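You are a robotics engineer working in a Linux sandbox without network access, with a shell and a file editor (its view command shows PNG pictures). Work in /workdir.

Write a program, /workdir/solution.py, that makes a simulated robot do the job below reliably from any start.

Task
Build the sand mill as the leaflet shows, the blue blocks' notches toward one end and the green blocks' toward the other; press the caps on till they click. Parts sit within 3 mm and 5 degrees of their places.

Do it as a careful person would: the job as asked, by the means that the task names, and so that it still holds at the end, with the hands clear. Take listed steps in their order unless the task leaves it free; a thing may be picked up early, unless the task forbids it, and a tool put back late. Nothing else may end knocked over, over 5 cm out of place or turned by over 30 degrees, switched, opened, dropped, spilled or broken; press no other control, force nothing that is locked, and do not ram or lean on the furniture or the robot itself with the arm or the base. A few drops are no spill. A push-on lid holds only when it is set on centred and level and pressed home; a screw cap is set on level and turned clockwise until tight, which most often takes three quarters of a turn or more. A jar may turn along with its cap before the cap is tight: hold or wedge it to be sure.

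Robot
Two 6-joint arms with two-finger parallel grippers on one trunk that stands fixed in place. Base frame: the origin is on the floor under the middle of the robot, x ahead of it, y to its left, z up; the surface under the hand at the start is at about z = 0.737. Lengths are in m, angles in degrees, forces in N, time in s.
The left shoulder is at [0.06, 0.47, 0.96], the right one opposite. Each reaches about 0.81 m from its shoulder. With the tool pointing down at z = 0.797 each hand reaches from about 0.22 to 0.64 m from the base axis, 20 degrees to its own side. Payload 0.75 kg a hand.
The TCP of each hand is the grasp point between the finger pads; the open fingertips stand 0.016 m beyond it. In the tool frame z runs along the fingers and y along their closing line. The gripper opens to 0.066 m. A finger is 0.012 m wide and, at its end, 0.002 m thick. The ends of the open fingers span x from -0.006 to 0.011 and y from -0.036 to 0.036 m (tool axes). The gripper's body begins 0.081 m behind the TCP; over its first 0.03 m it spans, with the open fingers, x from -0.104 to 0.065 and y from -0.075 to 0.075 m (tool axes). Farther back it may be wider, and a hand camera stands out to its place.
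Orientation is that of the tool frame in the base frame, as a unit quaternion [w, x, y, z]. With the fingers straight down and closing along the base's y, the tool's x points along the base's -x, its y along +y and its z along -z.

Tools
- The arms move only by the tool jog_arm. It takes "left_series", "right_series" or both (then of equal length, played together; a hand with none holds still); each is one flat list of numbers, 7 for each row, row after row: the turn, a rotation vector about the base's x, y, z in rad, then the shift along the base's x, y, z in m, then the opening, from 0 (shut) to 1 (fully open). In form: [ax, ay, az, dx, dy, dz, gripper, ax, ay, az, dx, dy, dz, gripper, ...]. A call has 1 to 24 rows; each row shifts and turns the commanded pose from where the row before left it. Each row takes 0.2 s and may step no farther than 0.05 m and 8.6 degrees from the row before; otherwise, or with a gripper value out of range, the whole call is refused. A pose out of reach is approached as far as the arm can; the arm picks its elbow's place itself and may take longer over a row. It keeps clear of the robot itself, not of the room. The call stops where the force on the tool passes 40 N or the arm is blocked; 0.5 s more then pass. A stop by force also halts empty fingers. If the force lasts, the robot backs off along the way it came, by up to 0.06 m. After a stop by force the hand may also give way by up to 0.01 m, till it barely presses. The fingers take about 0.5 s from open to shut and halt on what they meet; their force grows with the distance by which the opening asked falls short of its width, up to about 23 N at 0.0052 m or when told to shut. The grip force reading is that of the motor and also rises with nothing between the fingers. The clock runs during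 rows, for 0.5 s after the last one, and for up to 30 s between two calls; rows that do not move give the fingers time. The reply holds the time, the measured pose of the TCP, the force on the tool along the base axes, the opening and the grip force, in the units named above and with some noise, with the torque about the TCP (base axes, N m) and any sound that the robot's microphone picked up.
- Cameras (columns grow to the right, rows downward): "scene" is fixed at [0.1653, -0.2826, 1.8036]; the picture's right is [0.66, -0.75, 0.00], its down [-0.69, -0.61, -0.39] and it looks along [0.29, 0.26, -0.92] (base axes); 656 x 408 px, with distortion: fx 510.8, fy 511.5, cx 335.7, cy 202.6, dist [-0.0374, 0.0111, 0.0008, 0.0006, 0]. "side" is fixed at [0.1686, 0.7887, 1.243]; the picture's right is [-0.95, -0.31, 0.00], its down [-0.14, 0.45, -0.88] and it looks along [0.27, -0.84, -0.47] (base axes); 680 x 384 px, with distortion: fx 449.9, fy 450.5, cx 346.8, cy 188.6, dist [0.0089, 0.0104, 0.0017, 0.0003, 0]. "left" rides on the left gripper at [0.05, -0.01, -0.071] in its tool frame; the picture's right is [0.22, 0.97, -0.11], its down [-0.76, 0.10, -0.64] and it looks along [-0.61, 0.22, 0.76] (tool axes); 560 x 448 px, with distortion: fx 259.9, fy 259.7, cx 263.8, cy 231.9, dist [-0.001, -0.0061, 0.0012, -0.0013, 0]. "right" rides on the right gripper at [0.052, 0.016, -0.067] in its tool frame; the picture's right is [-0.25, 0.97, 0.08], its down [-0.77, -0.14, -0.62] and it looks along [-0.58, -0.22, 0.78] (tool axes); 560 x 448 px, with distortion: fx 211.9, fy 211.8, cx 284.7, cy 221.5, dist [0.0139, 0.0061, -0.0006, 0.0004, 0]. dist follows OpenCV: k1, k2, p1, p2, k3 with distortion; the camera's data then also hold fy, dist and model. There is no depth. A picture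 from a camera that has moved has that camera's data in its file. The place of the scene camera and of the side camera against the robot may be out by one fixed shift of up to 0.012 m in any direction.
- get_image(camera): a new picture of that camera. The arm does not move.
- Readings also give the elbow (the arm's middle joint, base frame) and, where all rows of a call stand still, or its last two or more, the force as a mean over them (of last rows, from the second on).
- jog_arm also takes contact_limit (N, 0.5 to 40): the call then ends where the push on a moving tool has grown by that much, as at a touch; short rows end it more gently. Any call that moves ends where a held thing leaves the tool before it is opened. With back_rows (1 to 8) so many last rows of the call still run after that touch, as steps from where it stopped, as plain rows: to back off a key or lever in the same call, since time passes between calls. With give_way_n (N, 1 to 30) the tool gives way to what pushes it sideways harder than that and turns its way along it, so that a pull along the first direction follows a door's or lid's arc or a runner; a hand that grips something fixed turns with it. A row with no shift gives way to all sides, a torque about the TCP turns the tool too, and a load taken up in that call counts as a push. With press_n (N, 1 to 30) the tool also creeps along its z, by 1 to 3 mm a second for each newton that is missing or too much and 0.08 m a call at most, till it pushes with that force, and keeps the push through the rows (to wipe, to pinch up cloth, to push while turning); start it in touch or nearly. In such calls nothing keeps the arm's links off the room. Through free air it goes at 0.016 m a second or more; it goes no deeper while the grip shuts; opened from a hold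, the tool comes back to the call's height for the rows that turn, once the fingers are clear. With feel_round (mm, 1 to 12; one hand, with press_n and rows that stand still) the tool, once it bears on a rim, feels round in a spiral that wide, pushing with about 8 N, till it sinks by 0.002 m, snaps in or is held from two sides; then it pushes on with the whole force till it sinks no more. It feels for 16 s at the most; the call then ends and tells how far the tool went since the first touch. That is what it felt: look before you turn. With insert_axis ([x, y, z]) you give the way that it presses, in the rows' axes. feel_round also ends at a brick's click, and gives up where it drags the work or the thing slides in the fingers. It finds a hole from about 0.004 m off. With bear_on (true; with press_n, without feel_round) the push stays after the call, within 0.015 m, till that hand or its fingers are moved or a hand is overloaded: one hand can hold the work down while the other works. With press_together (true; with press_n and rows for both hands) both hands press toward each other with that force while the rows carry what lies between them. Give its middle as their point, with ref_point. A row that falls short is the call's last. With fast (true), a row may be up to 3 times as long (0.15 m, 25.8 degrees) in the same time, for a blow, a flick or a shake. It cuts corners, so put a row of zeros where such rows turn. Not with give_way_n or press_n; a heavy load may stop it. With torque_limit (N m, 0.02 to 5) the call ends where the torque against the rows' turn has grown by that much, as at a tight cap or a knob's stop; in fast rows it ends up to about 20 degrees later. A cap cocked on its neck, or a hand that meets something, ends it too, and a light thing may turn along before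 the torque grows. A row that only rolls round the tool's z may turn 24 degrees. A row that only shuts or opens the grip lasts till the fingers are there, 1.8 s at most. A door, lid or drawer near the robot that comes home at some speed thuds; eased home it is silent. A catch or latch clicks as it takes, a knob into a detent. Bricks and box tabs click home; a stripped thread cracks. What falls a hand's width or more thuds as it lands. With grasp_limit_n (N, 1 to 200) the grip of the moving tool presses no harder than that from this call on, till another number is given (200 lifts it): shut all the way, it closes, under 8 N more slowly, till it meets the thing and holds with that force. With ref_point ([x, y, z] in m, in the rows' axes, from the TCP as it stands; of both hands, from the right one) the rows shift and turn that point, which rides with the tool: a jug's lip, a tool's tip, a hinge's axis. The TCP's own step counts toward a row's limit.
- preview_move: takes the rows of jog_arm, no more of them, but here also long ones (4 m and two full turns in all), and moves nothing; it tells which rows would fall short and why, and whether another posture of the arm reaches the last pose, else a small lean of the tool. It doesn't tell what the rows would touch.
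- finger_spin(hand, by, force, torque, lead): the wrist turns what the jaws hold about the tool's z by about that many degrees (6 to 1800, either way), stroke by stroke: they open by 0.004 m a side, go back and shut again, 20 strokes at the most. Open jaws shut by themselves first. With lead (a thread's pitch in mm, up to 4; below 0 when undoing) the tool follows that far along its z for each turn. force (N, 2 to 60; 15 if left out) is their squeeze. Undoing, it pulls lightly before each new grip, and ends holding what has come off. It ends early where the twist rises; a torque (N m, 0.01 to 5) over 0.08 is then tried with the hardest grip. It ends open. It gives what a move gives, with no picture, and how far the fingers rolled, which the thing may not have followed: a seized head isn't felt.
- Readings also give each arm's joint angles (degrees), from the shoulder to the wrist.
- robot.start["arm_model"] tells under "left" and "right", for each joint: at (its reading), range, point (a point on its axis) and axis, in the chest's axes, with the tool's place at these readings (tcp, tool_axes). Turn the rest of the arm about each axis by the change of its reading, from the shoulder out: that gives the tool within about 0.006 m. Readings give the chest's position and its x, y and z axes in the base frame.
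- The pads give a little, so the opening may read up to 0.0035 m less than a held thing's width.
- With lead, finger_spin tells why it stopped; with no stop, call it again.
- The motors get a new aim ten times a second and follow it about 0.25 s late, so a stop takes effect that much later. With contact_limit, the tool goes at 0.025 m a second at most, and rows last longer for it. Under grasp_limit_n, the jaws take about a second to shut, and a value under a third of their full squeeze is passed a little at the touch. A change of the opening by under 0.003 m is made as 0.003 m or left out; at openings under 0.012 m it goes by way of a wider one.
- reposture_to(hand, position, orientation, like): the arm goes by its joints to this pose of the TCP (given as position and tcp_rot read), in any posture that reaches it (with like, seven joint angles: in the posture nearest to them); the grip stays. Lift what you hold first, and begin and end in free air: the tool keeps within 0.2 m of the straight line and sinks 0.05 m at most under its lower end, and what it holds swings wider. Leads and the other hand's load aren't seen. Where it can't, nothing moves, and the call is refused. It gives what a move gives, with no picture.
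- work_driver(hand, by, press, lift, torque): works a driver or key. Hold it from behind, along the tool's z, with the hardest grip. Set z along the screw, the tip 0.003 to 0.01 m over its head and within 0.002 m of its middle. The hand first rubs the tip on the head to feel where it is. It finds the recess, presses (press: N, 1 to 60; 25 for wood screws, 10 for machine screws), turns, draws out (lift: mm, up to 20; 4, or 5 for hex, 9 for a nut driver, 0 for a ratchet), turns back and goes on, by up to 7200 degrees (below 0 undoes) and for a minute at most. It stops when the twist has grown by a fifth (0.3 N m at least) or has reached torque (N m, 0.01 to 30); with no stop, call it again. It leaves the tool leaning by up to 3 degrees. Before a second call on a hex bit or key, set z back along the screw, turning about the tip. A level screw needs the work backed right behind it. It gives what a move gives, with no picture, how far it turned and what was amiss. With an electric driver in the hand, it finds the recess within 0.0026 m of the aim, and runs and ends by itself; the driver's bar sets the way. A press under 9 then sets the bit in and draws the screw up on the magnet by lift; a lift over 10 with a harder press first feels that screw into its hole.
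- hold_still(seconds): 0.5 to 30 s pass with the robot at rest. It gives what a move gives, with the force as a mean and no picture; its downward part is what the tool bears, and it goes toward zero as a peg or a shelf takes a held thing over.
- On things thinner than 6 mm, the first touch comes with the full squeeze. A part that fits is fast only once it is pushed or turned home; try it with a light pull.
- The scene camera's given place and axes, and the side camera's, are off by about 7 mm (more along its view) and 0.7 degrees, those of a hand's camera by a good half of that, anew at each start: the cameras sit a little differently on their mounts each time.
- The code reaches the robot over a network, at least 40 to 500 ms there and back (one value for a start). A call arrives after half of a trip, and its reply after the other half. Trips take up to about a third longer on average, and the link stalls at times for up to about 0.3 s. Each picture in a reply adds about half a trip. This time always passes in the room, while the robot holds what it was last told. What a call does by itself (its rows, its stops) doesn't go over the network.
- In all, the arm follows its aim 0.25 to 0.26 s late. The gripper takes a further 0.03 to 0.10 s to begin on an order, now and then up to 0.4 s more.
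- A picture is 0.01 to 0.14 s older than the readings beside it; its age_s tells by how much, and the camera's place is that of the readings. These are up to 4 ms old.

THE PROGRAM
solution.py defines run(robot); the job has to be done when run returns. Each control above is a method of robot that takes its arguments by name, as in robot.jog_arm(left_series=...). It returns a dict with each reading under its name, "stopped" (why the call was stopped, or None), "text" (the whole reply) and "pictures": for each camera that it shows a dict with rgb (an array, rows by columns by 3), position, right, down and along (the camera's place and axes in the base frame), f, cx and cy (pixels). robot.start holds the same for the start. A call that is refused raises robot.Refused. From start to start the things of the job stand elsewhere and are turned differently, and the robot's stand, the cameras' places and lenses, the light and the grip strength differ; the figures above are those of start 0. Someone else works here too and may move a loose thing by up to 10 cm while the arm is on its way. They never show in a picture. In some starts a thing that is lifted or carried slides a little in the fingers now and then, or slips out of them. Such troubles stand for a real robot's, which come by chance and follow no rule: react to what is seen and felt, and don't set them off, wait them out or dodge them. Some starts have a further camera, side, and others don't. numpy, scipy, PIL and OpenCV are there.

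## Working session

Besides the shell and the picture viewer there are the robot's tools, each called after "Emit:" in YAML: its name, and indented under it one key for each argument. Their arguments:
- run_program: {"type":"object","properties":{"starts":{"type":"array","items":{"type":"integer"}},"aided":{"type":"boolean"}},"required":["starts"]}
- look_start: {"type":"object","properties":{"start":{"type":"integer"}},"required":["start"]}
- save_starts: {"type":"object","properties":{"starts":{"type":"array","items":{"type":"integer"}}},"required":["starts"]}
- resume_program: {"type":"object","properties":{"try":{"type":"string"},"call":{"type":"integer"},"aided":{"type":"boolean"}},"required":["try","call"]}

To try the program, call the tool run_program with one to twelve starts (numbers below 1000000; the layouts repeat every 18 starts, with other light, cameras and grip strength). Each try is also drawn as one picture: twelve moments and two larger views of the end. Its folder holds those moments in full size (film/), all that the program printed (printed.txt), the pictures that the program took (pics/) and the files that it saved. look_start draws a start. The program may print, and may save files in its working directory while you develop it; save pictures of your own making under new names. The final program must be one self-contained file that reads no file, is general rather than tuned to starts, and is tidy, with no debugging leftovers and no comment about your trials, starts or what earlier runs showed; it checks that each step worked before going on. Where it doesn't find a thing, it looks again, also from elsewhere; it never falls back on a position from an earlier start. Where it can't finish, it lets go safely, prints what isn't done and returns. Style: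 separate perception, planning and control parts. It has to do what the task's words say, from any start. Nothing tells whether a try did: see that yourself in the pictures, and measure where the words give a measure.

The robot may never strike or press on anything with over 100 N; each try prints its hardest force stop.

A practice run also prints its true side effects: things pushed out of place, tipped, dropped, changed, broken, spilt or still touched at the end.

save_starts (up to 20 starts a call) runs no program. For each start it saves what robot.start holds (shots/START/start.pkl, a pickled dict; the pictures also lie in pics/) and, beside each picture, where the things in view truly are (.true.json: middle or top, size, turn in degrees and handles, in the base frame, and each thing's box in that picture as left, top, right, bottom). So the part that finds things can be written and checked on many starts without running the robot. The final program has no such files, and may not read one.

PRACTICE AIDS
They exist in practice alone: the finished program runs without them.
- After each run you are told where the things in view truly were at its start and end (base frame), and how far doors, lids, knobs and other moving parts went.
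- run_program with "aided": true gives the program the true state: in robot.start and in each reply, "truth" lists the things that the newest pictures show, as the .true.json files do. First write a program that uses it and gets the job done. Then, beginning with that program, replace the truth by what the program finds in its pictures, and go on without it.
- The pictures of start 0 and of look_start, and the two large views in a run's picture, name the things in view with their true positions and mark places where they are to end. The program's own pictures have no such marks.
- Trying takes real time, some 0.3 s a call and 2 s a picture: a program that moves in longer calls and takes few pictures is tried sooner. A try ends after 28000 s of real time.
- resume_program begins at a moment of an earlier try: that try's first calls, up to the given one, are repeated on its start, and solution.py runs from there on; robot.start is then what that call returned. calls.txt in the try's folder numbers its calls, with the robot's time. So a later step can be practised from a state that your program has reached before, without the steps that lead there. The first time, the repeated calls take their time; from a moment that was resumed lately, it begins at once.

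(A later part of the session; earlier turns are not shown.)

```bash
cd /workdir && wc -l src/* && cat src/60_control* src/70_crew*
```

```text
   224 src/10_geometry.py
   106 src/20_shapes.py
   161 src/22_kinds.py
    57 src/25_colours.py
   272 src/30_views.py
   115 src/40_kinematics.py
   435 src/45_world.py
   386 src/50_planning.py
    46 src/55_planner.py
   117 src/60_control.py
   150 src/70_crew.py
   274 src/75_handling.py
    41 src/80_job.py
  2384 total


# =====================================================================================
# Control: driving soft joints that sag and stick
# =====================================================================================

class Setback(Exception):
    """A step didn't work out; the scene has to be looked at again."""


class Drive:
    """Moves one arm so that its readings follow given joint angles."""

    SAG = np.array([0.0, 0.17, 0.11, 0.6, 0.35, 0.0]) * DEG            # per N m
    PLAY = np.array([0.2, 0.27, 0.38, 0.12, 0.08, 0.2]) * DEG          # by which a joint trails its aim
    PLAY_UNDER_LOAD = np.array([0.0, 0.05, 0.0, 0.0, 0.0, 0.0]) * DEG  # per N m
    LONGEST_ROW = np.array([[8.4 * DEG], [49 * MM]])

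    def __init__(self, robot, arm):
        self.robot, self.arm = robot, arm
        self.command = None
        self.opening = FULL_OPENING
        self.trims = np.zeros((2, 6))    # learnt additions to the aim, going back and going forth
        self.gripped = None              # the opening at which the fingers met what they hold
        self.clicks = 0

    def _aims(self, path, leans, loads=0.0):
        """The poses to command, with each joint leaning from -1 to 1 against its friction and bearing a further load."""
        torques = weight_torques(link_frames(self.arm.shoulder, path)) + loads
        play = self.PLAY + self.PLAY_UNDER_LOAD * abs(torques)
        trims = self.trims.mean(0) + leans * np.diff(self.trims, axis=0) / 2
        return link_frames(self.arm.shoulder, path - self.SAG * torques + leans * play + trims)[-1]

    def _take_command(self):
        """Rows are relative, so the commanded pose has to be set outright once."""
        self.command = self._aims(self.arm.angles[None], 0)[0]
        self.arm.read(self.robot.reposture_to(
            hand=self.arm.name, position=self.command[:3, 3].tolist(),
            orientation=np.roll(Rotation.from_matrix(self.command[:3, :3]).as_quat(), 1).tolist()))

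    def _send(self, aims):
        aims = np.concatenate([slide(start, end, int(norm(twist_between(start, end).reshape(2, 3) / self.LONGEST_ROW).max()) + 2)[1:]
                               for start, end in zip([self.command, *aims], aims)])
        for first in range(0, len(aims), 24):
            poses = np.concatenate([[self.command], aims[first:first + 24]])
            rows = np.column_stack([twist_between(poses[:-1], poses[1:]).round(7),
                                    np.full(len(poses) - 1, self.opening / FULL_OPENING)])
            try:
                reply = self.robot.jog_arm(**{self.arm.name + "_series": rows.ravel().tolist()})
            except self.robot.Refused as refusal:
                raise Setback(f"a move was refused: {refusal}") from refusal
            read = self.arm.read(reply)
            trouble = reply["stopped"] or ("out of reach" if "out of reach" in reply["text"] else "")
            self.command = read if trouble else poses[-1]
            self.clicks += bool(re.search(r"heard.*(snap|click)", reply["text"]))
            if self.gripped is not None and ("left the tool" in trouble or self.arm.opening < self.gripped / 2 - 0.3 * MM):
                self.gripped, trouble = None, "the part slipped out of the fingers"
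            if trouble:
                raise Setback(f"{self.arm.name} arm: {trouble}")

    def follow(self, waypoints, step=40 * MM, learn=0.0):
        """Go through joint angles, the tool by at most a step in each row."""
        if self.command is None:
            self._take_command()
        path = [self.arm.angles]
        for waypoint in waypoints:
            tools = self.arm.tool(np.linspace(path[-1], waypoint, 9))
            twists = 8 * twist_between(tools[:-1], tools[1:])
            rows = max(norm(twists[:, 3:]).max() / step, norm(twists[:, :3]).max() / min(5.5 * DEG, 8 * step),
                       abs(waypoint - path[-1]).max() / (8 * DEG))
            path.extend(np.linspace(path[-1], waypoint, int(rows) + 2)[1:])
        leans = [np.zeros(6)]
        for change in np.diff(path, axis=0):
            leans.append((leans[-1] + change / (0.05 * DEG)).clip(-1, 1))
        leans[0] = leans[1]
        aims = self._aims(np.array(path), np.array(leans))
        self._send(np.concatenate([aims, aims[-1:]]) if step > 10 * MM else aims)
        shares = np.array([1 - leans[-1], 1 + leans[-1]]) / 2
        self.trims += learn * (0.25 + 0.75 * shares) * (path[-1] - self.arm.angles).clip(-0.5 * DEG, 0.5 * DEG)

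    def settle(self, target, point, tolerances, tries=10):
        """Nudge the tool till its turn, and its shift at a point, are within tolerances of a pose."""
        for _ in range(tries):
            miss = miss_at(self.arm.tool(), target, point) / tolerances
            if norm(miss) < 1:
                return True
            effects = jacobian(self.arm.frames(self.arm.angles), point) / tolerances[:, None]
            self.follow([self.arm.angles + fewest_joints(effects, miss)], 5 * MM, learn=0.35)
        return False

    def bear_down(self, angles, point, forces):
        """From a posture in which the tool rests on a point, push straight down with one force after the other."""
        loads = np.outer(forces, UP @ jacobian(self.arm.frames(angles), point)[3:])
        self._send(self._aims(np.tile(angles, (len(forces), 1)), (-loads * self.SAG / self.PLAY).clip(-1, 1), loads))

    def grip(self, opening):
        self.opening, self.gripped = opening, None
        self._send(np.array([self.command] * 3))


def miss_at(frame, target, point):
    """The twist that takes a frame to its target, with the shift as it is at a point near the target."""
    twist = twist_between(frame, target)
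    twist[3:] += np.cross(twist[:3], point - target[:3, 3])
    return twist


def fewest_joints(effects, miss):
    """Joint steps that undo a miss. No heavy joint moves without need, since each move scatters."""
    best, least = None, np.inf
    for heavy in itertools.product((0, 1), repeat=3):
        moved = effects * (heavy + (1, 1, 1))
        step = np.linalg.solve(moved.T @ moved + np.eye(6) / (3 * DEG) ** 2, moved.T @ miss)
        left = np.sum((miss - moved @ step) ** 2) + np.sum((moved * 0.1 * DEG) ** 2)
        if left < least:
            best, least = step, left
    return best


# =====================================================================================
# Control: getting about and looking around
# =====================================================================================

LOOKOUTS = np.array([
    # a hand camera's x and y, those of what it looks at, its roll; y counts toward the arm's own side
    (0.27, 0.20, 0.50, 0.02, -35), (0.36, 0.22, 0.42, 0.00, 0), (0.45, 0.26, 0.36, 0.04, 35),
    (0.38, 0.41, 0.34, -0.02, -120), (0.33, 0.44, 0.38, 0.22, 0), (0.25, 0.53, 0.38, 0.57, 80),
    (0.23, 0.53, 0.58, 0.42, 90)])


class Crew:
    """Both arms and all cameras."""

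    def __init__(self, robot):
        self.robot, self.world = robot, World(robot.start)
        self.drives = {arm: Drive(robot, arm) for arm in self.world.arms}

    def look(self, *cameras):
        self.world.carry_loads()
        return [self.world.view(name, self.robot.get_image(camera=name)["pictures"][name]) for name in cameras]

    def go(self, arm, posture):
        arm.slack = np.zeros(6)
        self.world.carry_loads()
        path = plan_path(self.world, arm, posture)
        if path is None:
            raise Setback(f"no free path for the {arm.name} arm")
        self.drives[arm].follow(path, (28 if arm.load else 40) * MM, learn=0.2)

    def park(self, *arms):
        for arm in arms:
            if abs(arm.angles - arm.park).max() > 3 * DEG:
                self.go(arm, arm.park)

    def glide(self, arm, tool, step=15 * MM):
        """Take the tool straight to a pose."""
        twist = twist_between(arm.tool(), tool)
        path = arm.solve(slide(arm.tool(), tool, int(1.05 * norm(twist[3:]) / step) + 2)[1:])
        if not np.isfinite(path).all():
            raise Setback(f"the {arm.name} arm can't go straight there")
        self.drives[arm].follow(path, step, learn=0.2)

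    def tour(self, arm, height=1.1):
        """Go from lookout to lookout, high over the table, halting at each."""
        for x, y, ahead, aside, roll in LOOKOUTS * (1, arm.side, 1, arm.side, arm.side):
            posture = arm.solve(arm.aim_camera(np.array([x, y, height]), np.array([ahead, aside, 0.76]), roll * DEG))
            if np.isfinite(posture).all():
                path = plan_path(self.world, arm, posture) if self.world.table else [posture]
                if path:
                    self.drives[arm].follow(path, learn=0.2)
                    yield self.look(arm.name)[0]

    def check_mount(self, arm):
        shots = []
        for share in (1 / 3, 2 / 3, 1):
            self.drives[arm].grip(share * FULL_OPENING)
            shots.append((self.robot.get_image(camera=arm.name)["pictures"][arm.name], arm.opening))
        return calibrate_mount(arm, shots)

    def survey(self):
        """Calibrate the arms and the cameras, and find the parts."""
        world = self.world
        for arm, drive in self.drives.items():
            drive.follow([arm.angles - (0, 8 * DEG, 0, 0, 0, 0), arm.park])
        views = self.look(*world.fixed_cameras)
        for height in (1.1, 1.07, 1.14):
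            for arm, drive in self.drives.items():
                tour, mounted = [], False
                for view in self.tour(arm, height):
                    tour.append(view)
                    mounted = mounted or (len(tour) > 4 and self.check_mount(arm))
                drive.follow([arm.park])
                for view in tour:
                    view.frame, view.clear = arm.tool(view.angles) @ arm.mount, arm.lens.clear
                views += tour
            if world.register(views):
                world.calibrate(views)
                for kind in KINDS:
                    world.discover(kind, views)
                world.calibrate(views)
                world.fixed_cameras = {name: view.frame for name, view in zip(world.fixed_cameras, views)}
                world.table = TableMap(world.level.values[0])
                world.table.update(views, world.parts)
                world.last_seen = dict.fromkeys(world.missing())
                return
        raise Setback("the mill's base wasn't found")

    def observe(self, cameras, parts, landmarks=(), **options):
        """Bring the poses of some parts up to date; all of them but the landmarks have to be in sight."""
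        views = self.look(*cameras)
        matches = self.world.track(views, [*parts, *landmarks], **options)
        for part in parts:
            if max(matches[part]) < 0.3:
                raise Setback(f"the {part.kind.name} isn't where it was")
        return views

    def inspect(self, spot, radius, distance, count):
        """So many views of the surroundings of a spot, from different sides."""
        world, views = self.world, []
        points = spot + radius * spins(2, 8)[:, :3, 0]
        for arm in sorted(world.arms, key=lambda arm: norm(arm.shoulder[:3, 3] - spot)):
            while len(views) < count:
                posture = plan_viewpoint(world, arm, spot, points, world.parts + world.other(arm).bodies(), 58, distance,
                                         [view.frame[:3, 3] for view in views], [Body(ROOM, pose(None, spot), Numbers(radius / ROOM.high[0]))])
                if posture is None or plan_path(world, arm, posture) is None:
                    break
                self.go(arm, posture)
                views += self.look(arm.name)
            self.park(arm)
        return views

    def find(self, kind):
        """Look for a missing part: where it was last, where its colour shows, and all over the table."""
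        world = self.world
        hints = [frame for frame in [world.last_seen.pop(kind, None)] if frame is not None]
        radius = norm(kind.shape.high - kind.shape.low) / 3
        self.park(*world.arms)
        views = self.look(*world.fixed_cameras)
        for frame in hints:
            views += self.inspect(frame[:3, 3], 60 * MM, 0.26, 1)
        if kind is world.next_seat().kind:
            hints.append(world.seat_frame(world.next_seat()))
        for height in (1.1, 1.06, 1.14):
            for spot in world.likely_spots(kind, views) + [frame[:3, 3] for frame in hints]:
                near = self.inspect(spot, radius, 0.14 + 1.5 * radius, 2)
                if world.rediscover(kind, views + near, hints):
                    world.table.update(views + near, world.parts)
                    return True
            views = self.look(*world.fixed_cameras)
            for arm in world.arms:
                views += self.tour(arm, height)
                self.park(arm)
        return False

    def refresh(self):
        """See whether things are still where they were, and look for those that aren't."""
        world = self.world
        world.audit(self.look(*world.fixed_cameras))
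        needed = world.next_seat().kind
        if needed in world.missing() and all(part.seat and part.fast for part in world.of_kind(needed)):
            world.last_seen.setdefault(needed)
        for kind in KINDS:
            while kind in world.last_seen:
                if self.find(kind) and kind in world.missing():
                    world.last_seen[kind] = None
        for arm in world.arms:
            arm.slack = np.zeros(6)
```

```bash
cd /workdir && cat src/75_handling* src/80_job*
```

```text
# =====================================================================================
# Control: handling one part
# =====================================================================================

class Handling:
    """Carries out a transfer."""

    def __init__(self, crew, transfer):
        self.crew, self.world, self.transfer = crew, crew.world, transfer
        self.arm, self.part, self.grasp = transfer.arm, transfer.part, transfer.grasp
        self.drive = crew.drives[self.arm]
        self.cameras = [self.arm.name]

    def run(self):
        try:
            if self.part.kind is BASE:
                self.drag()
            elif self.part.seat:
                self.push_home()
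            else:
                self.take()
                self.insert() if self.transfer.seat else self.put_down()
        except Setback:
            self.back_out()
            raise

    def back_out(self):
        """Set down what is still held; else draw the hand clear and have the part looked for."""
        for way_of_letting_go in (self.set_aside, self.lay_down):
            if self.arm.load and self.drive.gripped is not None:
                with contextlib.suppress(Setback):
                    return way_of_letting_go()
        if not self.part.seat:
            self.world.lose(self.part)
        self.release()

    def observe(self, **options):
        return self.crew.observe(self.cameras, [self.part], **options)

    def check_surroundings(self, views):
        self.world.audit(views)
        if self.world.last_seen:
            raise Setback(f"the {next(iter(self.world.last_seen)).name} has been moved")

    def seize(self):
        """Go to the part, watching it, and shut the fingers on it. Returns its pose in the tool's frame."""
        crew, arm, part, scale = self.crew, self.arm, self.part, self.world.scale
        grip = self.transfer.symmetry @ self.grasp.tool(scale, coming=True)
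        planned = part.frame @ grip
        crew.park(self.world.other(arm))
        self.drive.opening = self.grasp.opening(scale)
        crew.go(arm, self.transfer.way_in[0])
        back = arm.tool(self.transfer.way_in[0])[:3, 3] - planned[:3, 3]
        for offset in [40] * int(norm(back) > 70 * MM) + [18] * self.grasp.snug + [0]:
            self.check_surroundings(self.observe(reaches=(12, 6, 3, 2)))
            if norm(twist_between(planned, part.frame @ grip) / spreads(8, 10)) > 1:
                raise Setback(f"the {part.kind.name} has been moved")
            target = shifted(part.frame @ grip, offset * MM * unit(back))
            crew.glide(arm, target)
            if self.grasp.snug:
                self.drive.settle(target, target[:3, 3], spreads(2, 1), tries=5)
        self.observe()
        target = part.frame @ grip
        self.drive.settle(target, target[:3, 3], spreads(2.5, 2), tries=4)
        self.drive.grip(0.0)
        if not -5 * MM < arm.opening - self.grasp.width * scale < 3 * MM:
            raise Setback(f"the fingers didn't shut on the {part.kind.name}")
        self.drive.gripped = arm.opening
        in_plane = twist_between(pose(), inverse(arm.tool()) @ target) * (0, 1, 0, 1, 0, 1)
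        return twisted(pose(), in_plane) @ inverse(self.grasp.tool(scale))

    def take(self):
        self.arm.hold = self.seize()
        self.arm.load = self.part
        self.crew.glide(self.arm, shifted(self.arm.tool(), self.transfer.lift * UP), 12 * MM)

    def check_hold(self):
        """See how the part sits in the fingers. If it has slid, make sure that it can still go to its place."""
        arm, transfer = self.arm, self.transfer
        if not self.world.find_hold(arm, self.crew.look(*self.cameras)):
            raise Setback(f"the {self.part.kind.name} isn't seen in the fingers")
        if norm(twist_between(self.grasp.tool(self.world.scale), inverse(arm.hold)) / spreads(5, 4)) > 1:
            place = self.world.seat_frame(transfer.seat) if transfer.seat else transfer.place
            if not transfer.redirect([place], 0.0, transfer.rise):
                raise Setback(f"the {self.part.kind.name} has slid too far in the fingers")
            self.grasp = self.grasp.as_held(arm.hold, self.world.scale)

    def release(self):
        """Open the fingers and draw the hand clear."""
        arm, world = self.arm, self.world
        world.carry_loads()
        arm.load = None
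        self.drive.grip(self.grasp.opening(world.scale))
        obstacles = surroundings(world, self.grasp.snug and self.part) + world.other(arm).bodies()
        gap = clearances(arm.bodies(arm.angles[None]), obstacles)[0]
        way, _ = way_out(arm, arm.tool(), arm.opening, obstacles, min(gap, TIGHT) - 3 * MM)
        if way is None:
            way = passable(arm, line(arm, arm.tool(), -50 * MM * arm.tool()[:3, 2]))
        if len(way) > 1:
            self.drive.follow(way[1:], 16 * MM)

    def drag(self):
        hold = self.seize()
        path = self.arm.solve(slide(self.part.frame, self.transfer.goal) @ inverse(hold))
        self.drive.follow(passable(self.arm, path), 8 * MM)
        reached = self.arm.tool() @ hold
        self.part.frame = self.world.standing(BASE, 0, heading(reached), reached[:3, 3])
        self.world.track(self.crew.look(self.arm.name, *self.world.fixed_cameras), [self.part], (25, 15, 8, 4, 2), (15, 15))
        self.release()
        self.observe()

    def goal_at(self, height):
        return shifted(self.transfer.goal, height * UP)

    def tool_at(self, height):
        """The tool's pose that holds the part so far above its goal."""
        return self.goal_at(height) @ inverse(self.arm.hold)

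    def height(self):
        """How far above its goal the part is, at the end that has farthest to go."""
        corners = self.part.shape.outline * self.world.scale
        return (carry(self.arm.tool() @ self.arm.hold, corners) - carry(self.transfer.goal, corners))[:, 2].max()

    def carry_over(self):
        posture = self.arm.solve(self.tool_at(self.transfer.rise))
        if not np.isfinite(posture).all():
            raise Setback(f"the place of the {self.part.kind.name} is out of reach")
        self.crew.go(self.arm, posture)

    def put_down(self):
        self.check_hold()
        self.carry_over()
        self.check_hold()
        self.crew.glide(self.arm, self.tool_at(8 * MM), 12 * MM)
        self.crew.glide(self.arm, self.tool_at(-2 * MM), 5 * MM)
        self.release()
        self.part.frame = self.transfer.place
        self.part.stance = self.world.stance_of(self.part)
        self.observe(reaches=WIDE)

    def set_aside(self):
        """Lift the part clear of the mill, and put it on the table instead."""
        arm, transfer = self.arm, self.transfer
        if transfer.seat and in_the_way(self.world, self.part):
            self.crew.glide(arm, shifted(arm.tool(), (transfer.rise - self.height()) * UP), 10 * MM)
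        transfer.seat, self.cameras = None, [arm.name]
        self.crew.park(self.world.other(arm))
        for stance in table_stances(self.part.kind):
            if transfer.redirect(*clearings(self.world, self.part, stance), LIFT):
                return self.put_down()
        raise Setback(f"no place for the {self.part.kind.name}")

    def lay_down(self):
        """Lower the part as it hangs till it rests on something, and let go."""
        arm = self.arm
        while self.part.at(arm.tool() @ arm.hold).place(self.part.shape.corners)[:, 2].min() > self.world.table.level:
            target = shifted(arm.tool(), -8 * MM * UP)
            self.crew.glide(arm, target, 5 * MM)
            if arm.tool()[2, 3] - target[2, 3] > 5 * MM:
                break
        self.release()
        self.world.lose(self.part)

    def post_observer(self):
        """Bring the other hand's camera to where it sees the part meet the mill."""
        world, arm, seat = self.world, self.arm, self.transfer.seat
        entry = self.goal_at(seat.travel * world.scale)
        hover = arm.solve(self.tool_at(seat.travel * world.scale + 5 * MM))
        column = line(arm, self.tool_at(0.0), self.transfer.rise * UP, 50 * MM)
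        retreat = line(arm, self.tool_at(0.0), -0.1 * self.tool_at(0.0)[:3, 2], 50 * MM)
        swept = [body for angles in np.vstack([column, retreat]) if np.isfinite(angles).all() for body in arm.bodies(angles)]
        points = self.part.at(entry).place(self.part.kind.coat[:40])
        observer = world.other(arm)
        posture = plan_viewpoint(world, observer, entry[:3, 3], points, arm.bodies(hover), 20,
                                 other_eyes=[(arm.tool(hover) @ arm.mount)[:3, 3]], keep_clear=swept)
        if posture is None or plan_path(world, observer, posture) is None:
            self.cameras += list(world.fixed_cameras)
        else:
            self.crew.drives[observer].opening = FULL_OPENING
            self.crew.go(observer, posture)
            self.cameras.append(observer.name)

    def observe_at_mill(self, **options):
        """Measure the part against the mill; for a cap, against its post's tip above all."""
        world, seat = self.world, self.transfer.seat
        landmarks = [world.base] + [part for part in world.of_kind(BRIDGE) if part.seat]
        focus = self.goal_at(seat.travel * world.scale)[:3, 3] if seat.kind is CAP else None
        return self.observe(landmarks=landmarks, focus=focus, **options)

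    def align(self, height, aside):
        """Hold the part square over its seat."""
        half_span = norm(self.part.shape.high - self.part.shape.low) / 2
        across = 0.6 if self.part.kind is CAP else 1.0
        tolerances = spreads(min(1.25 * MM / half_span / DEG, 3.0), np.array([across, across, 2.5]))
        for _ in range(4):
            self.drive.settle(shifted(self.tool_at(height), aside), self.goal_at(height)[:3, 3], tolerances, tries=6)
            self.observe_at_mill()
            goal = shifted(self.goal_at(height), aside)
            if norm(twist_between(self.arm.tool() @ self.arm.hold, goal) / tolerances) < 1.3:
                return

    def lower(self, aside):
        """Go down till the part is at its seat (True) or something holds it up."""
        aim = max(self.height() - 12 * MM, 0.0)
        self.crew.glide(self.arm, shifted(self.tool_at(aim), aside), 4 * MM)
        self.observe_at_mill()
        while self.height() < aim + (4.5 if aim else 3.5) * MM:
            if not aim:
                return True
            aim = max(aim - 20 * MM, 0.0)
            self.crew.glide(self.arm, self.tool_at(aim), 9 * MM)
        self.observe_at_mill()
        return self.height() < 3.5 * MM

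    def press(self, clicks):
        """Bear down harder and harder till the cap has clicked, and ease off."""
        angles, point, force = self.arm.angles, self.part.middle, 0
        while self.drive.clicks == clicks and force < 36:
            force += 6
            self.drive.bear_down(angles, point, force - np.array([4, 2, 0, 0]))
        if self.drive.clicks > clicks:
            self.arm.load, self.part.seat, self.part.fast = None, self.transfer.seat, True
        self.drive.bear_down(self.arm.angles, point, np.linspace(force, 0, 4))

    def insert(self):
        world, part, clicks = self.world, self.part, self.drive.clicks
        self.check_hold()
        self.carry_over()
        self.post_observer()
        self.check_hold()
        world.audit(self.observe_at_mill(reaches=WIDE))
        if BASE in world.last_seen:
            raise Setback("the mill has been moved")
        hover = self.transfer.seat.travel * world.scale + 4 * MM
        for attempt in range(10):
            aside = turn(2, 137.5 * DEG * attempt)[:, 0] * 0.6 * MM * np.sqrt(max(attempt - 1, 0))
            self.crew.glide(self.arm, shifted(self.tool_at(hover), aside), 10 * MM)
            self.align(hover, aside)
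            if self.lower(aside):
                break
            hover = min(self.height(), self.transfer.seat.travel * world.scale) + 4 * MM
        else:
            raise Setback(f"the {part.kind.name} doesn't go on")
        if not part.fast:
            self.press(clicks)
        self.release()
        if not part.seat:
            part.stance = None
            self.observe_at_mill()
            world.note_if_seated(part)
        if not part.seat:
            raise Setback(f"the {part.kind.name} doesn't sit right")

    def push_home(self):
        """Press a cap that is already on its post with the shut fingertips."""
        tool = self.grasp.tool(self.world.scale)
        tips = carry(tool, FINGERTIP)
        tip = tips[tips[:, 2] < tips[:, 2].min() + MM].mean(0)
        self.arm.hold = inverse(shifted(tool, self.part.shape.high * self.world.scale * UP - tip))
        self.crew.park(self.world.other(self.arm))
        self.drive.opening = 0.0
        self.carry_over()
        self.post_observer()
        self.observe_at_mill(reaches=WIDE)
        self.crew.glide(self.arm, self.tool_at(6 * MM), 10 * MM)
        self.align(6 * MM, np.zeros(3))
        clicks = self.drive.clicks
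        self.crew.glide(self.arm, self.tool_at(0.0), 4 * MM)
        self.press(clicks)
        self.crew.glide(self.arm, self.tool_at(self.transfer.rise))
        if not self.part.fast:
            raise Setback("the cap doesn't click")


# =====================================================================================
# The job
# =====================================================================================

MOST_TRANSFERS, MOST_SETBACKS_IN_A_ROW = 70, 10


def build(crew):
    """Fill the seats in the leaflet's order."""
    world, planner, setbacks = crew.world, Planner(crew.world), 0
    for _ in range(MOST_TRANSFERS):
        transfer = None
        try:
            crew.refresh()
            if seat := world.next_seat():
                transfer = planner.next_transfer(seat)
                if transfer is None:
                    raise Setback(f"no way to fit the {seat.kind.name}")
                Handling(crew, transfer).run()
                setbacks = 0 if transfer.seat else setbacks
        except Setback as setback:
            print("Setback:", setback)
            setbacks += 1
            if transfer:
                planner.note_failure(transfer)
        if world.next_seat() is None or setbacks == MOST_SETBACKS_IN_A_ROW:
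            return


def run(robot):
    crew = Crew(robot)
    try:
        crew.survey()
        build(crew)
        crew.park(*crew.world.arms)
    except Setback as setback:
        print("Stopped:", setback)
    undone = [seat.kind.name for seat in crew.world.open_seats()]
    print("Not fitted: " + ", ".join(undone) if undone else "The sand mill is built.")
```

```bash
cd /workdir && cat src/45_world*
```

```text
# =====================================================================================
# Perception: what is known of the scene, and how pictures bring it up to date
# =====================================================================================

WIDE = (20, 10, 5, 3, 2)    # reaches for a fit to something that may have shifted


class TableMap:
    """Where the table is free. What was never seen to be table is taken for a steep hill."""

    CELL = 10 * MM
    CORNER = np.array([0.0, -1.0])
    CELLS = (110, 200)
    PLATFORM_FRONT, PLATFORM_TOP = 0.185, 0.84    # of the robot's own stand

    def __init__(self, level):
        self.level = level
        self.seen = np.zeros(self.CELLS, bool)

    def update(self, views, parts):
        ground = np.dstack([np.moveaxis(np.indices(self.CELLS), 0, -1) * self.CELL + self.CORNER,
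                            np.full(self.CELLS, self.level)])
        for view in views:
            self.seen |= view.sample(view.bare_table(), ground) > 0
        for part in parts:
            self.seen |= part.distance(ground) < 25 * MM
        free = ndimage.binary_opening(ndimage.binary_closing(self.seen, iterations=2), iterations=2)
        patches = ndimage.label(free)[0]
        free = patches == np.bincount(patches[free], minlength=2)[1:].argmax() + 1
        far_things = ndimage.binary_opening(~free & (ground[..., 0] > 0.5), iterations=3)
        free &= ~np.logical_or.accumulate(far_things, 0)
        self.inland = ndimage.distance_transform_edt(free) * self.CELL
        beyond = ndimage.distance_transform_edt(~free) * self.CELL
        tallest = np.interp(ground[..., 0], (0.40, 0.55), (40 * MM, 280 * MM))
        self.heights = np.where(abs(ground[..., 1]) > 0.62, 8 * beyond, np.minimum(2.5 * beyond, tallest))

    def _at(self, grid, points):
        cells = ((points[..., :2] - self.CORNER) / self.CELL + 0.5).astype(int)
        return grid.take(np.ravel_multi_index(np.moveaxis(cells, -1, 0), self.CELLS, mode="clip"))

    def distance(self, points):
        heights = self._at(self.heights, points)
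        platform = np.maximum(points[..., 0] - self.PLATFORM_FRONT, points[..., 2] - self.PLATFORM_TOP)
        return np.minimum((points[..., 2] - self.level - heights) * np.where(heights > 0, 0.5, 1.0), platform)

    def rough_distance(self, points):
        return np.zeros(points.shape[:-1])

    def from_edge(self, points):
        return self._at(self.inland, points)


class World:
    """The parts, the table and the arms, as far as they are known."""

    SEARCH_AREA = np.array([(0.14, -0.80), (0.84, 0.66)])
    SEARCH_CELL = 6 * MM

    def __init__(self, start):
        self.arms = [Arm(name, start) for name in HANDS]
        self.size = Numbers(1.0)
        self.level = Numbers(TABLE_LEVEL)
        self.parts = []
        self.last_seen = {}    # for each kind, where one of it went missing
        self.table = None
        self.tints = {name: [] for name in start["pictures"]}
        self.fixed_cameras = {name: None for name in start["pictures"] if name not in HANDS}

    @property
    def base(self):
        return self.of_kind(BASE)[0]

    @property
    def scale(self):
        return self.size.values[0]

    def of_kind(self, kind):
        return [part for part in self.parts if part.kind is kind]

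    def seated(self, seat):
        return next((part for part in self.parts if part.seat is seat), None)

    def open_seats(self):
        return [seat for seat in LEAFLET if not (self.seated(seat) and self.seated(seat).fast)]

    def next_seat(self):
        return next(iter(self.open_seats()), None)

    def note_if_seated(self, part):
        seat = self.next_seat()
        if seat.kind is part.kind and part.at(self.seat_frame(seat)).distance(part.place(part.shape.corners)).max() < 3 * MM:
            part.seat, part.frame = seat, self.seat_frame(seat)

    def loose(self):
        """The things that are neither of the mill nor in a hand."""
        return [part for part in self.parts
                if part.seat is None and part.kind is not BASE and all(arm.load is not part for arm in self.arms)]

    def missing(self):
        return [kind for kind in KINDS if len(self.of_kind(kind)) < kind.count]

    def lose(self, part):
        """Have a part looked for again. The base is kept meanwhile, since the seats go by it."""
        self.last_seen[part.kind] = part.frame
        if part.kind is not BASE and part in self.parts:
            self.parts.remove(part)

    def seat_frame(self, seat):
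        return self.base.frame @ seat.pose(self.scale)

    def work_space(self, frame=None):
        """The room around the mill in which nothing is put down."""
        return Body(WORK_SPACE, self.base.frame if frame is None else frame, self.size)

    def other(self, arm):
        return self.arms[arm is self.arms[0]]

    def nearer_arm(self, *parts):
        return self.arms[int(np.mean([part.middle[1] for part in parts]) < -0.1)]

    def carry_loads(self):
        """Let what is held follow its hand, and what is seated the base."""
        for arm in self.arms:
            if arm.load:
                arm.load.frame = arm.tool() @ arm.hold
        for part in self.parts:
            if part.seat:
                part.frame = self.seat_frame(part.seat)

    def view(self, camera, picture):
        """A picture as a view from the best known pose of its camera."""
        view = View(picture, self.tints[camera][:9])
        self.tints[camera].append(view.table_tint)
        if self.fixed_cameras.get(camera) is not None:
            view.frame = self.fixed_cameras[camera]
        for arm in self.arms:
            if arm.name == camera:
                view.arm, view.angles, view.frame = arm, arm.angles, arm.tool() @ arm.mount
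                view.clear = 1 - view.covered(arm.bodies()[:2], 5)
            else:
                view.robot += arm.bodies()
        return view

    def standing(self, kind, stance, yaws, spots):
        """Poses of a part that stands at these spots of the table."""
        rest = kind.stances[stance]
        spots = np.asarray(spots)[..., :2]
        height = np.full(spots.shape[:-1] + (1,), self.level.values[0] + rest[2, 3] * self.scale)
        return pose(turn(2, yaws) @ rest[:3, :3], np.concatenate([spots, height], -1))

    def stance_of(self, part):
        rests = np.array([self.standing(part.kind, stance, 0.0, (0, 0)) for stance in range(len(part.kind.stances))])
        return int(norm(rests[:, 2] - part.frame[2]).argmin())

    def stands(self, part, turns, shifts):
        """The belief that a part rests near where it is now thought to."""
        if part.stance is None:
            return near_pose(part, part.frame, spreads(turns, shifts))
        yaw, spot = heading(part.frame @ inverse(part.kind.stances[part.stance])), part.frame[:3, 3]
        spread = spreads(np.array([0.1, 0.1, turns]), np.array([shifts, shifts, 0.3]))
        return Belief([part, self.level, self.size],
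                      lambda: twist_between(part.frame, self.standing(part.kind, part.stance, yaw, spot)) / spread)

    def guesses(self, kind, stance, views, count=5):
        """The poses in which a part would best fill a space of its colour that has bare table around it."""
        if kind in WHEELS and stance == 0:
            for rest, x in itertools.product(self.of_kind(WHEEL_REST), REST_SLOTS):
                yield self.standing(kind, 0, heading(rest.frame), rest.place(np.array([[x * MM, 0, 0]]))[0])
        cell, (low, high) = self.SEARCH_CELL, self.SEARCH_AREA
        skin = carry(kind.stances[stance], kind.coat) * self.scale
        ring = ring_around(carry(kind.stances[stance], kind.shape.corners) * self.scale, 15 * MM)
        yaws = kind.yaws(stance, 10)
        cells = np.append(((high - low) / cell).astype(int), round(skin[:, 2].max() / cell) + 1)
        places = np.moveaxis(np.indices(cells, np.float32), 0, -1) * cell + np.append(low, self.level.values)
        votes, voters, bare = np.zeros(cells, np.float32), 0.5, np.zeros(cells[:2], np.float32)
        for view in views:
            unclaimed = 1 - view.covered([part for part in self.parts if look_alike(part.kind.paint, kind.paint)], 2)
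            vote = view.sample((view.paint_map(kind.paint) - 0.6 * view.paint_map(TABLE) + 1) * unclaimed, places)
            votes, voters = votes + vote - (vote > 0), voters + (vote > 0)
            bare = np.maximum(bare, view.sample(view.bare_table(), places[:, :, 0]))
        for part in self.parts:
            bare[part.distance(places[:, :, 0]) < 25 * MM] = 1
        votes = votes / voters
        spots = np.argwhere(ndimage.maximum_filter(votes.max(2), 5) > 0.2)

        def means(grid, points):
            padded = np.pad(grid, ((30, 30), (30, 30), (0, 0)))
            strides = np.array(padded.strides) // padded.itemsize
            offsets = np.round(carry(pose(turn(2, yaws)), points) / cell).astype(int) @ strides
            return np.array([padded.take(((spots + 30) @ strides[:2])[:, None] + turned).mean(1) for turned in offsets])

        around = np.maximum(bare[..., None], 0.6 * (1 - votes[..., :1].clip(0)))
        filled = means(votes, skin).clip(0)
        scores = filled * means(around, ring) ** 2
        for _ in range(count):
            if scores.max(initial=0) < 0.03:
                return
            near = norm(spots - spots[scores.max(0).argmax()]) * cell < 0.4 * np.ptp(skin[:, :2], axis=0).max() + cell
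            local, scores[:, near] = scores * filled ** 2 * near, 0
            for _ in yaws[:3]:
                turned, spot = np.unravel_index(local.argmax(), local.shape)
                yield self.standing(kind, stance, yaws[turned], low + spots[spot] * cell)
                local[abs(wrap(yaws - yaws[turned], yaws[-1] + 10 * DEG)) < 25 * DEG] = 0

    def candidates(self, kind, views, guesses=None, doubt=(0.3, 1.5)):
        """Unknown parts of a kind that the views show near some stances and poses, with their outlines; the best first."""
        found = []
        for stance, frame in guesses or ((0, frame) for frame in self.guesses(kind, 0, views)):
            part = Part(kind, frame, self.size, stance)
            if any(norm(part.middle - other.middle) > 80 * MM and outlines[0].match() > 0.75 for other, outlines in found):
                continue
            seeing = [copy.copy(view) for view in self.seeing(part, views, 0.1 if guesses else 0.25)[:4]]
            beliefs = [self.stands(part, 15, 15)] + [near_pose(view, view.frame, spreads(*doubt)) for view in seeing]
            spans = [view.focal[0] * norm(kind.shape.high - kind.shape.low) / norm(part.middle - view.frame[:3, 3])
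                     for view in seeing]
            reaches = np.geomspace(np.clip(max(spans, default=0) / 8, 10, 30), 2, 6)
            outlines = fit([(view, part) for view in seeing], self.parts, beliefs, reaches)
            if any(outline.match() > 0.55 and painted(outline.view, part, self.parts) > 0.6 for outline in outlines):
                found.append((part, outlines))
        return sorted(found, key=lambda each: -sum((outline.confirmed() - (0.5 if each[0].stance is None else 0.4)).sum()
                                                   for outline in each[1]))

    def seeing(self, part, views, share=0.25):
        """The views that show a part's colour where it is, those that show most of it first."""
        places = part.place(part.kind.coat)
        shares = [view.sample(view.paint_map(part.kind.paint), places).mean() for view in views]
        areas = [(view.focal[0] / norm(part.middle - view.frame[:3, 3])) ** 2 for view in views]
        return [views[k] for k in np.argsort(np.multiply(shares, areas))[::-1] if shares[k] > share]

    def discover(self, kind, views, guesses=None, most=4):
        """Add the parts of a kind that are still missing, as far as the views show them."""
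        for _ in range(min(most, kind.count - len(self.of_kind(kind)))):
            found = [part for part, _ in self.candidates(kind, views, guesses)
                     if all(np.mean(other.distance(part.place(part.shape.skin)) < MM) < 0.25 for other in self.parts)]
            if not found:
                return
            part = found[0]
            if kind in BLOCKS and notch_evidence(part, views, self.parts) < 0:
                part.frame = part.frame @ pose(turn(2, np.pi))
                part.stance = part.stance and self.stance_of(part)
            self.parts.append(part)
            self.note_if_seated(part)

    def likely_spots(self, kind, views):
        """The middles of the likeliest places of a missing part."""
        spots = []
        for count, stance in itertools.product((1, 2), range(len(kind.stances))):
            for frame in self.guesses(kind, stance, views, count):
                middle = Body(kind.shape, frame, self.size).middle
                if all(norm(middle - spot) > 50 * MM for spot in spots):
                    spots.append(middle)
        return spots[:3]

    def rediscover(self, kind, views, hints):
        """Like discover, for parts that may lie in any stance, on other things, or near some hinted poses."""
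        if kind is BASE:
            return self.rediscover_mill(views)
        guesses = [(stance, frame) for stance in range(len(kind.stances)) for frame in self.guesses(kind, stance, views, 2)]
        known = len(self.parts)
        self.discover(kind, views, guesses + [(None, frame) for frame in hints + [frame for _, frame in guesses]], 1)
        return len(self.parts) > known

    def rediscover_mill(self, views):
        base, parts = self.base, self.parts
        solids = [Solid(carry(part.seat.pose(1.0), solid.corners) / MM, solid.paint)
                  for part in parts if part.seat for solid in part.shape.solids]
        self.parts = [part for part in parts if part is not base and not part.seat]
        found = self.candidates(Kind("mill", Shape(BASE.shape.solids + solids), WOOD, 1, spins(2, 1), []), views)
        self.parts = parts
        if found:
            base.frame = nearest(found[0][0].frame @ BASE.symmetries, base.frame)
            self.carry_loads()
        return bool(found)

    def audit(self, views):
        """Count those things as lost in whose place a view shows bare table."""
        for view in views:
            bare = view.bare_table()
            for part in self.loose() + [self.base]:
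                seen = view.sample(bare, in_sight(view, part, self.parts))
                if seen.sum() > 0.4 * len(seen) + 15:
                    self.lose(part)

    def track(self, views, parts, reaches=(8, 4, 2), doubt=(2, 4), focus=None):
        """Fit these parts and the hands to fresh views. Returns how well each view of a part bears it out."""
        hands = {arm: Posed(arm.tool()) for arm in self.arms if arm.load in parts or any(view.arm is arm for view in views)}
        beliefs = [near_pose(hand, twisted(hand.frame, -0.3 * arm.slack), spreads(0.35, 1.2)) for arm, hand in hands.items()]
        beliefs += [near_pose(view, view.arm.mount, spreads(0.02, 0.1), hands[view.arm]) if view.arm
                    else near_pose(view, view.frame, spreads(0.05, 0.5)) for view in views]
        holders = {arm.load: arm for arm in hands}
        for part in parts:
            if part in holders:
                loose = spreads(0.3 if part.kind is CAP else np.array([1.5, 5, 1.5]), np.array([5, 1.5, 5]))
                beliefs.append(near_pose(part, holders[part].hold, loose, hands[holders[part]]))
            elif part.seat:
                beliefs.append(near_pose(part, part.seat.pose(self.scale), spreads(0.5, 0.6), self.base))
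            else:
                beliefs.append(self.stands(part, *doubt))
        pairs = [(view, part) for part in parts for view in self.seeing(part, views, 0.01)]
        outlines = fit(pairs, self.parts, beliefs, reaches, focus)
        for arm, hand in hands.items():
            arm.slack = twist_between(twisted(arm.tool(), -arm.slack), hand.frame)
            if arm.load in parts:
                arm.hold = inverse(hand.frame) @ arm.load.frame
        matches = {part: [outline.match() for outline in outlines if outline.body is part and len(outline.points) > 8] or [0.0]
                   for part in parts}
        self.carry_loads()
        return matches

    def find_hold(self, arm, views):
        """Fit the part in a hand, which may have swung about the pinch. False if the views don't show it."""
        before, results = (arm.hold, arm.slack), []
        for angle in (0, -15, 15, -30, 30, -45, 45, -60, 60, -80, 80)[:1 if arm.load.kind in WHEELS + (CAP,) else None]:
            arm.hold, arm.slack = pose(turn(1, angle * DEG), PINCH) @ shifted(before[0], -PINCH), before[1]
            self.carry_loads()
            results.append((self.track(views, [arm.load], WIDE)[arm.load], (arm.hold, arm.slack)))
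            if min(results[-1][0]) > 0.55:
                break
        matches, found = max(results, key=lambda result: np.mean(result[0]) + 0.15 * (result is results[0]))
        arm.hold, arm.slack = found if max(matches) > 0.3 else before
        self.carry_loads()
        return max(matches) > 0.3

    def calibration_beliefs(self, views):
        beliefs = [near_values(self.size, 1.0, 0.06), near_values(self.level, TABLE_LEVEL, 10 * MM)]
        beliefs += [near_values(arm.errors, 0.0, arm.ERROR_SPREADS) for arm in self.arms]
        return beliefs + [on_arm(view) if view.arm else near_pose(view, view.frame, spreads(1, 8)) for view in views]

    def register(self, views):
        """Find the base in each view by itself, and from that a first calibration of arms and cameras."""
        sights = {view: found[0] for view in views if (found := self.candidates(BASE, [view], doubt=(4, 15)))}
        if not all(any(view.arm is arm for view in sights) for arm in self.arms):
            return False
        poses = np.array([part.frame for part, _ in sights.values()])
        apart = norm(poses[:, None, :3, 3] - poses[:, :3, 3]) + 0.2 * abs(wrap(heading(poses)[:, None] - heading(poses), np.pi))
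        base = Part(BASE, poses[apart.clip(0, 0.1).sum(1).argmin()], self.size)
        beliefs = self.calibration_beliefs(views) + [self.stands(base, 10, 40)]
        sightings = [sighted(base, view, inverse(outline.view.frame) @ nearest(part.frame @ BASE.symmetries, base.frame))
                     for view, (part, (outline,)) in sights.items()
                     if norm(part.middle - base.middle) < 0.1 and abs(wrap(heading(part.frame) - heading(base.frame), np.pi)) < 15 * DEG]
        while sightings:
            fit([], [], beliefs + sightings, (1, 1))
            worst = max(sightings, key=lambda sighting: norm(sighting.misses()))
            if norm(worst.misses()) < 5:
                break
            sightings.remove(worst)
        self.parts = [base]
        return True

    def calibrate(self, views):
        """Fit the arms' errors, the cameras, the table's level, the kit's size and all parts together."""
        for view in (view for view in views if not view.arm and len(self.parts) > 1):
            fit([(view, part) for part in self.parts], self.parts, [near_pose(view, view.frame, spreads(1, 8))], (12, 8, 4, 2))
        pairs = [(view, part) for part in self.parts for view in self.seeing(part, views)]
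        for reaches in ((5, 3), (2, 2)):
            beliefs = self.calibration_beliefs(views) + [self.stands(part, 10, 20) for part in self.parts]
            pairs = [(outline.view, outline.body) for outline in fit(pairs, self.parts, beliefs, reaches)
                     if outline.match() > 0.4]


def ring_around(points, margin, count=32):
    """Evenly spaced points on the ground around these points."""
    bearings = spins(2, 48)[np.arange(49) % 48, :3, 0]
    hull = points[(bearings @ points.T).argmax(1)] * (1, 1, 0) + margin * bearings
    marks = np.append(0, np.cumsum(norm(np.diff(hull, axis=0))))
    return np.column_stack([np.interp(np.arange(count) * marks[-1] / count, marks, axis) for axis in hull.T])


def nearest(frames, frame):
    return frames[norm(twist_between(frames, frame)[:, :3]).argmin()]


def on_arm(view):
    """The belief that a hand's camera was where its arm's readings and errors put it."""
    arm = view.arm
    return Belief([view, arm.errors],
                  lambda: twist_between(view.frame, arm.tool(view.angles) @ arm.mount) / spreads(0.2, 0.7))


def sighted(part, view, relative):
    """The belief that a view saw a part at this pose of its own frame, at the part's present size."""
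    turned, offset = relative[:3, :3], relative[:3, 3] / part.scale
    spread = spreads(0.5, 1.5) * (1 if view.arm else 3)
    return Belief([part, view, part.size],
                  lambda: twist_between(part.frame, view.frame @ pose(turned, offset * part.scale)) / spread)


def in_sight(view, part, bodies):
    """Those points of a part's coat that a view should show."""
    places = part.place(part.kind.coat)
    places = places[view.shows(view.project(places))]
    eye = view.frame[:3, 3]
    _, owner, paint, _ = trace([part] + [body for body in bodies + view.robot if body is not part], eye, unit(places - eye))
    return places[(owner == 0) & (paint == part.kind.paint)]


def painted(view, part, bodies):
    """The share of a part's visible surface that has the part's colour in a view."""
    seen = view.sample(view.paint_map(part.kind.paint), in_sight(view, part, bodies))
    return seen.sum() / (len(seen) + 2)


def notch_evidence(block, views, bodies):
    """Above 0 if the views show the notch where the block's pose has it, below 0 if at the other end."""
    marks = itertools.product((1, -1), (-12, 12, -3, 0, 3), (-5, 0, 5))
    spots = block.place(np.array([(sign * (NOTCH_X + x) * MM, y * MM, block.shape.high[2]) for sign, x, y in marks]))
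    evidence = 0.0
    for view in views:
        eye, pixels = view.frame[:3, 3], view.project(spots)
        hidden = trace([body for body in bodies + view.robot if body is not block], eye, unit(spots - eye))[0] < norm(spots - eye)
        if view.shows(pixels).all() and not hidden.any() and unit(eye - spots[0]) @ block.frame[:3, 2] > 0.25:
            light = tint(view.colours(pixels[None]))[..., 2].reshape(2, 5, 3)
            dents = abs(light[:, 2:] - light[:, :2].mean(1, keepdims=True)).mean((1, 2))
            evidence += (dents[0] - dents[1]) * min(1.0, norm(pixels[0] - pixels[3]) / 20)
    return evidence


def calibrate_mount(arm, shots):
    """Find where a hand's camera truly sits, from pictures of its fingers at several openings."""
    camera = Posed(arm.mount)
    pairs, beliefs = [], [near_pose(camera, arm.mount, spreads(0.25, 4))]
    for picture, opening in shots:
        view = View(picture)
        view.frame = arm.mount
        view.robot = arm.hand(pose(), opening)[:2]
        pairs += [(view, finger) for finger in view.robot]
        beliefs.append(near_pose(view, pose(), spreads(0.01, 0.02), camera))
    outlines = fit(pairs, [], beliefs, (30, 15, 8, 4, 3))
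    match = np.mean([outline.match() for outline in outlines])
    if match > 0.5:
        arm.mount = arm.lens.frame = camera.frame
        arm.lens.clear = 1 - arm.lens.covered(arm.hand(pose(), FULL_OPENING)[:2], 5)
    return match > 0.5
```

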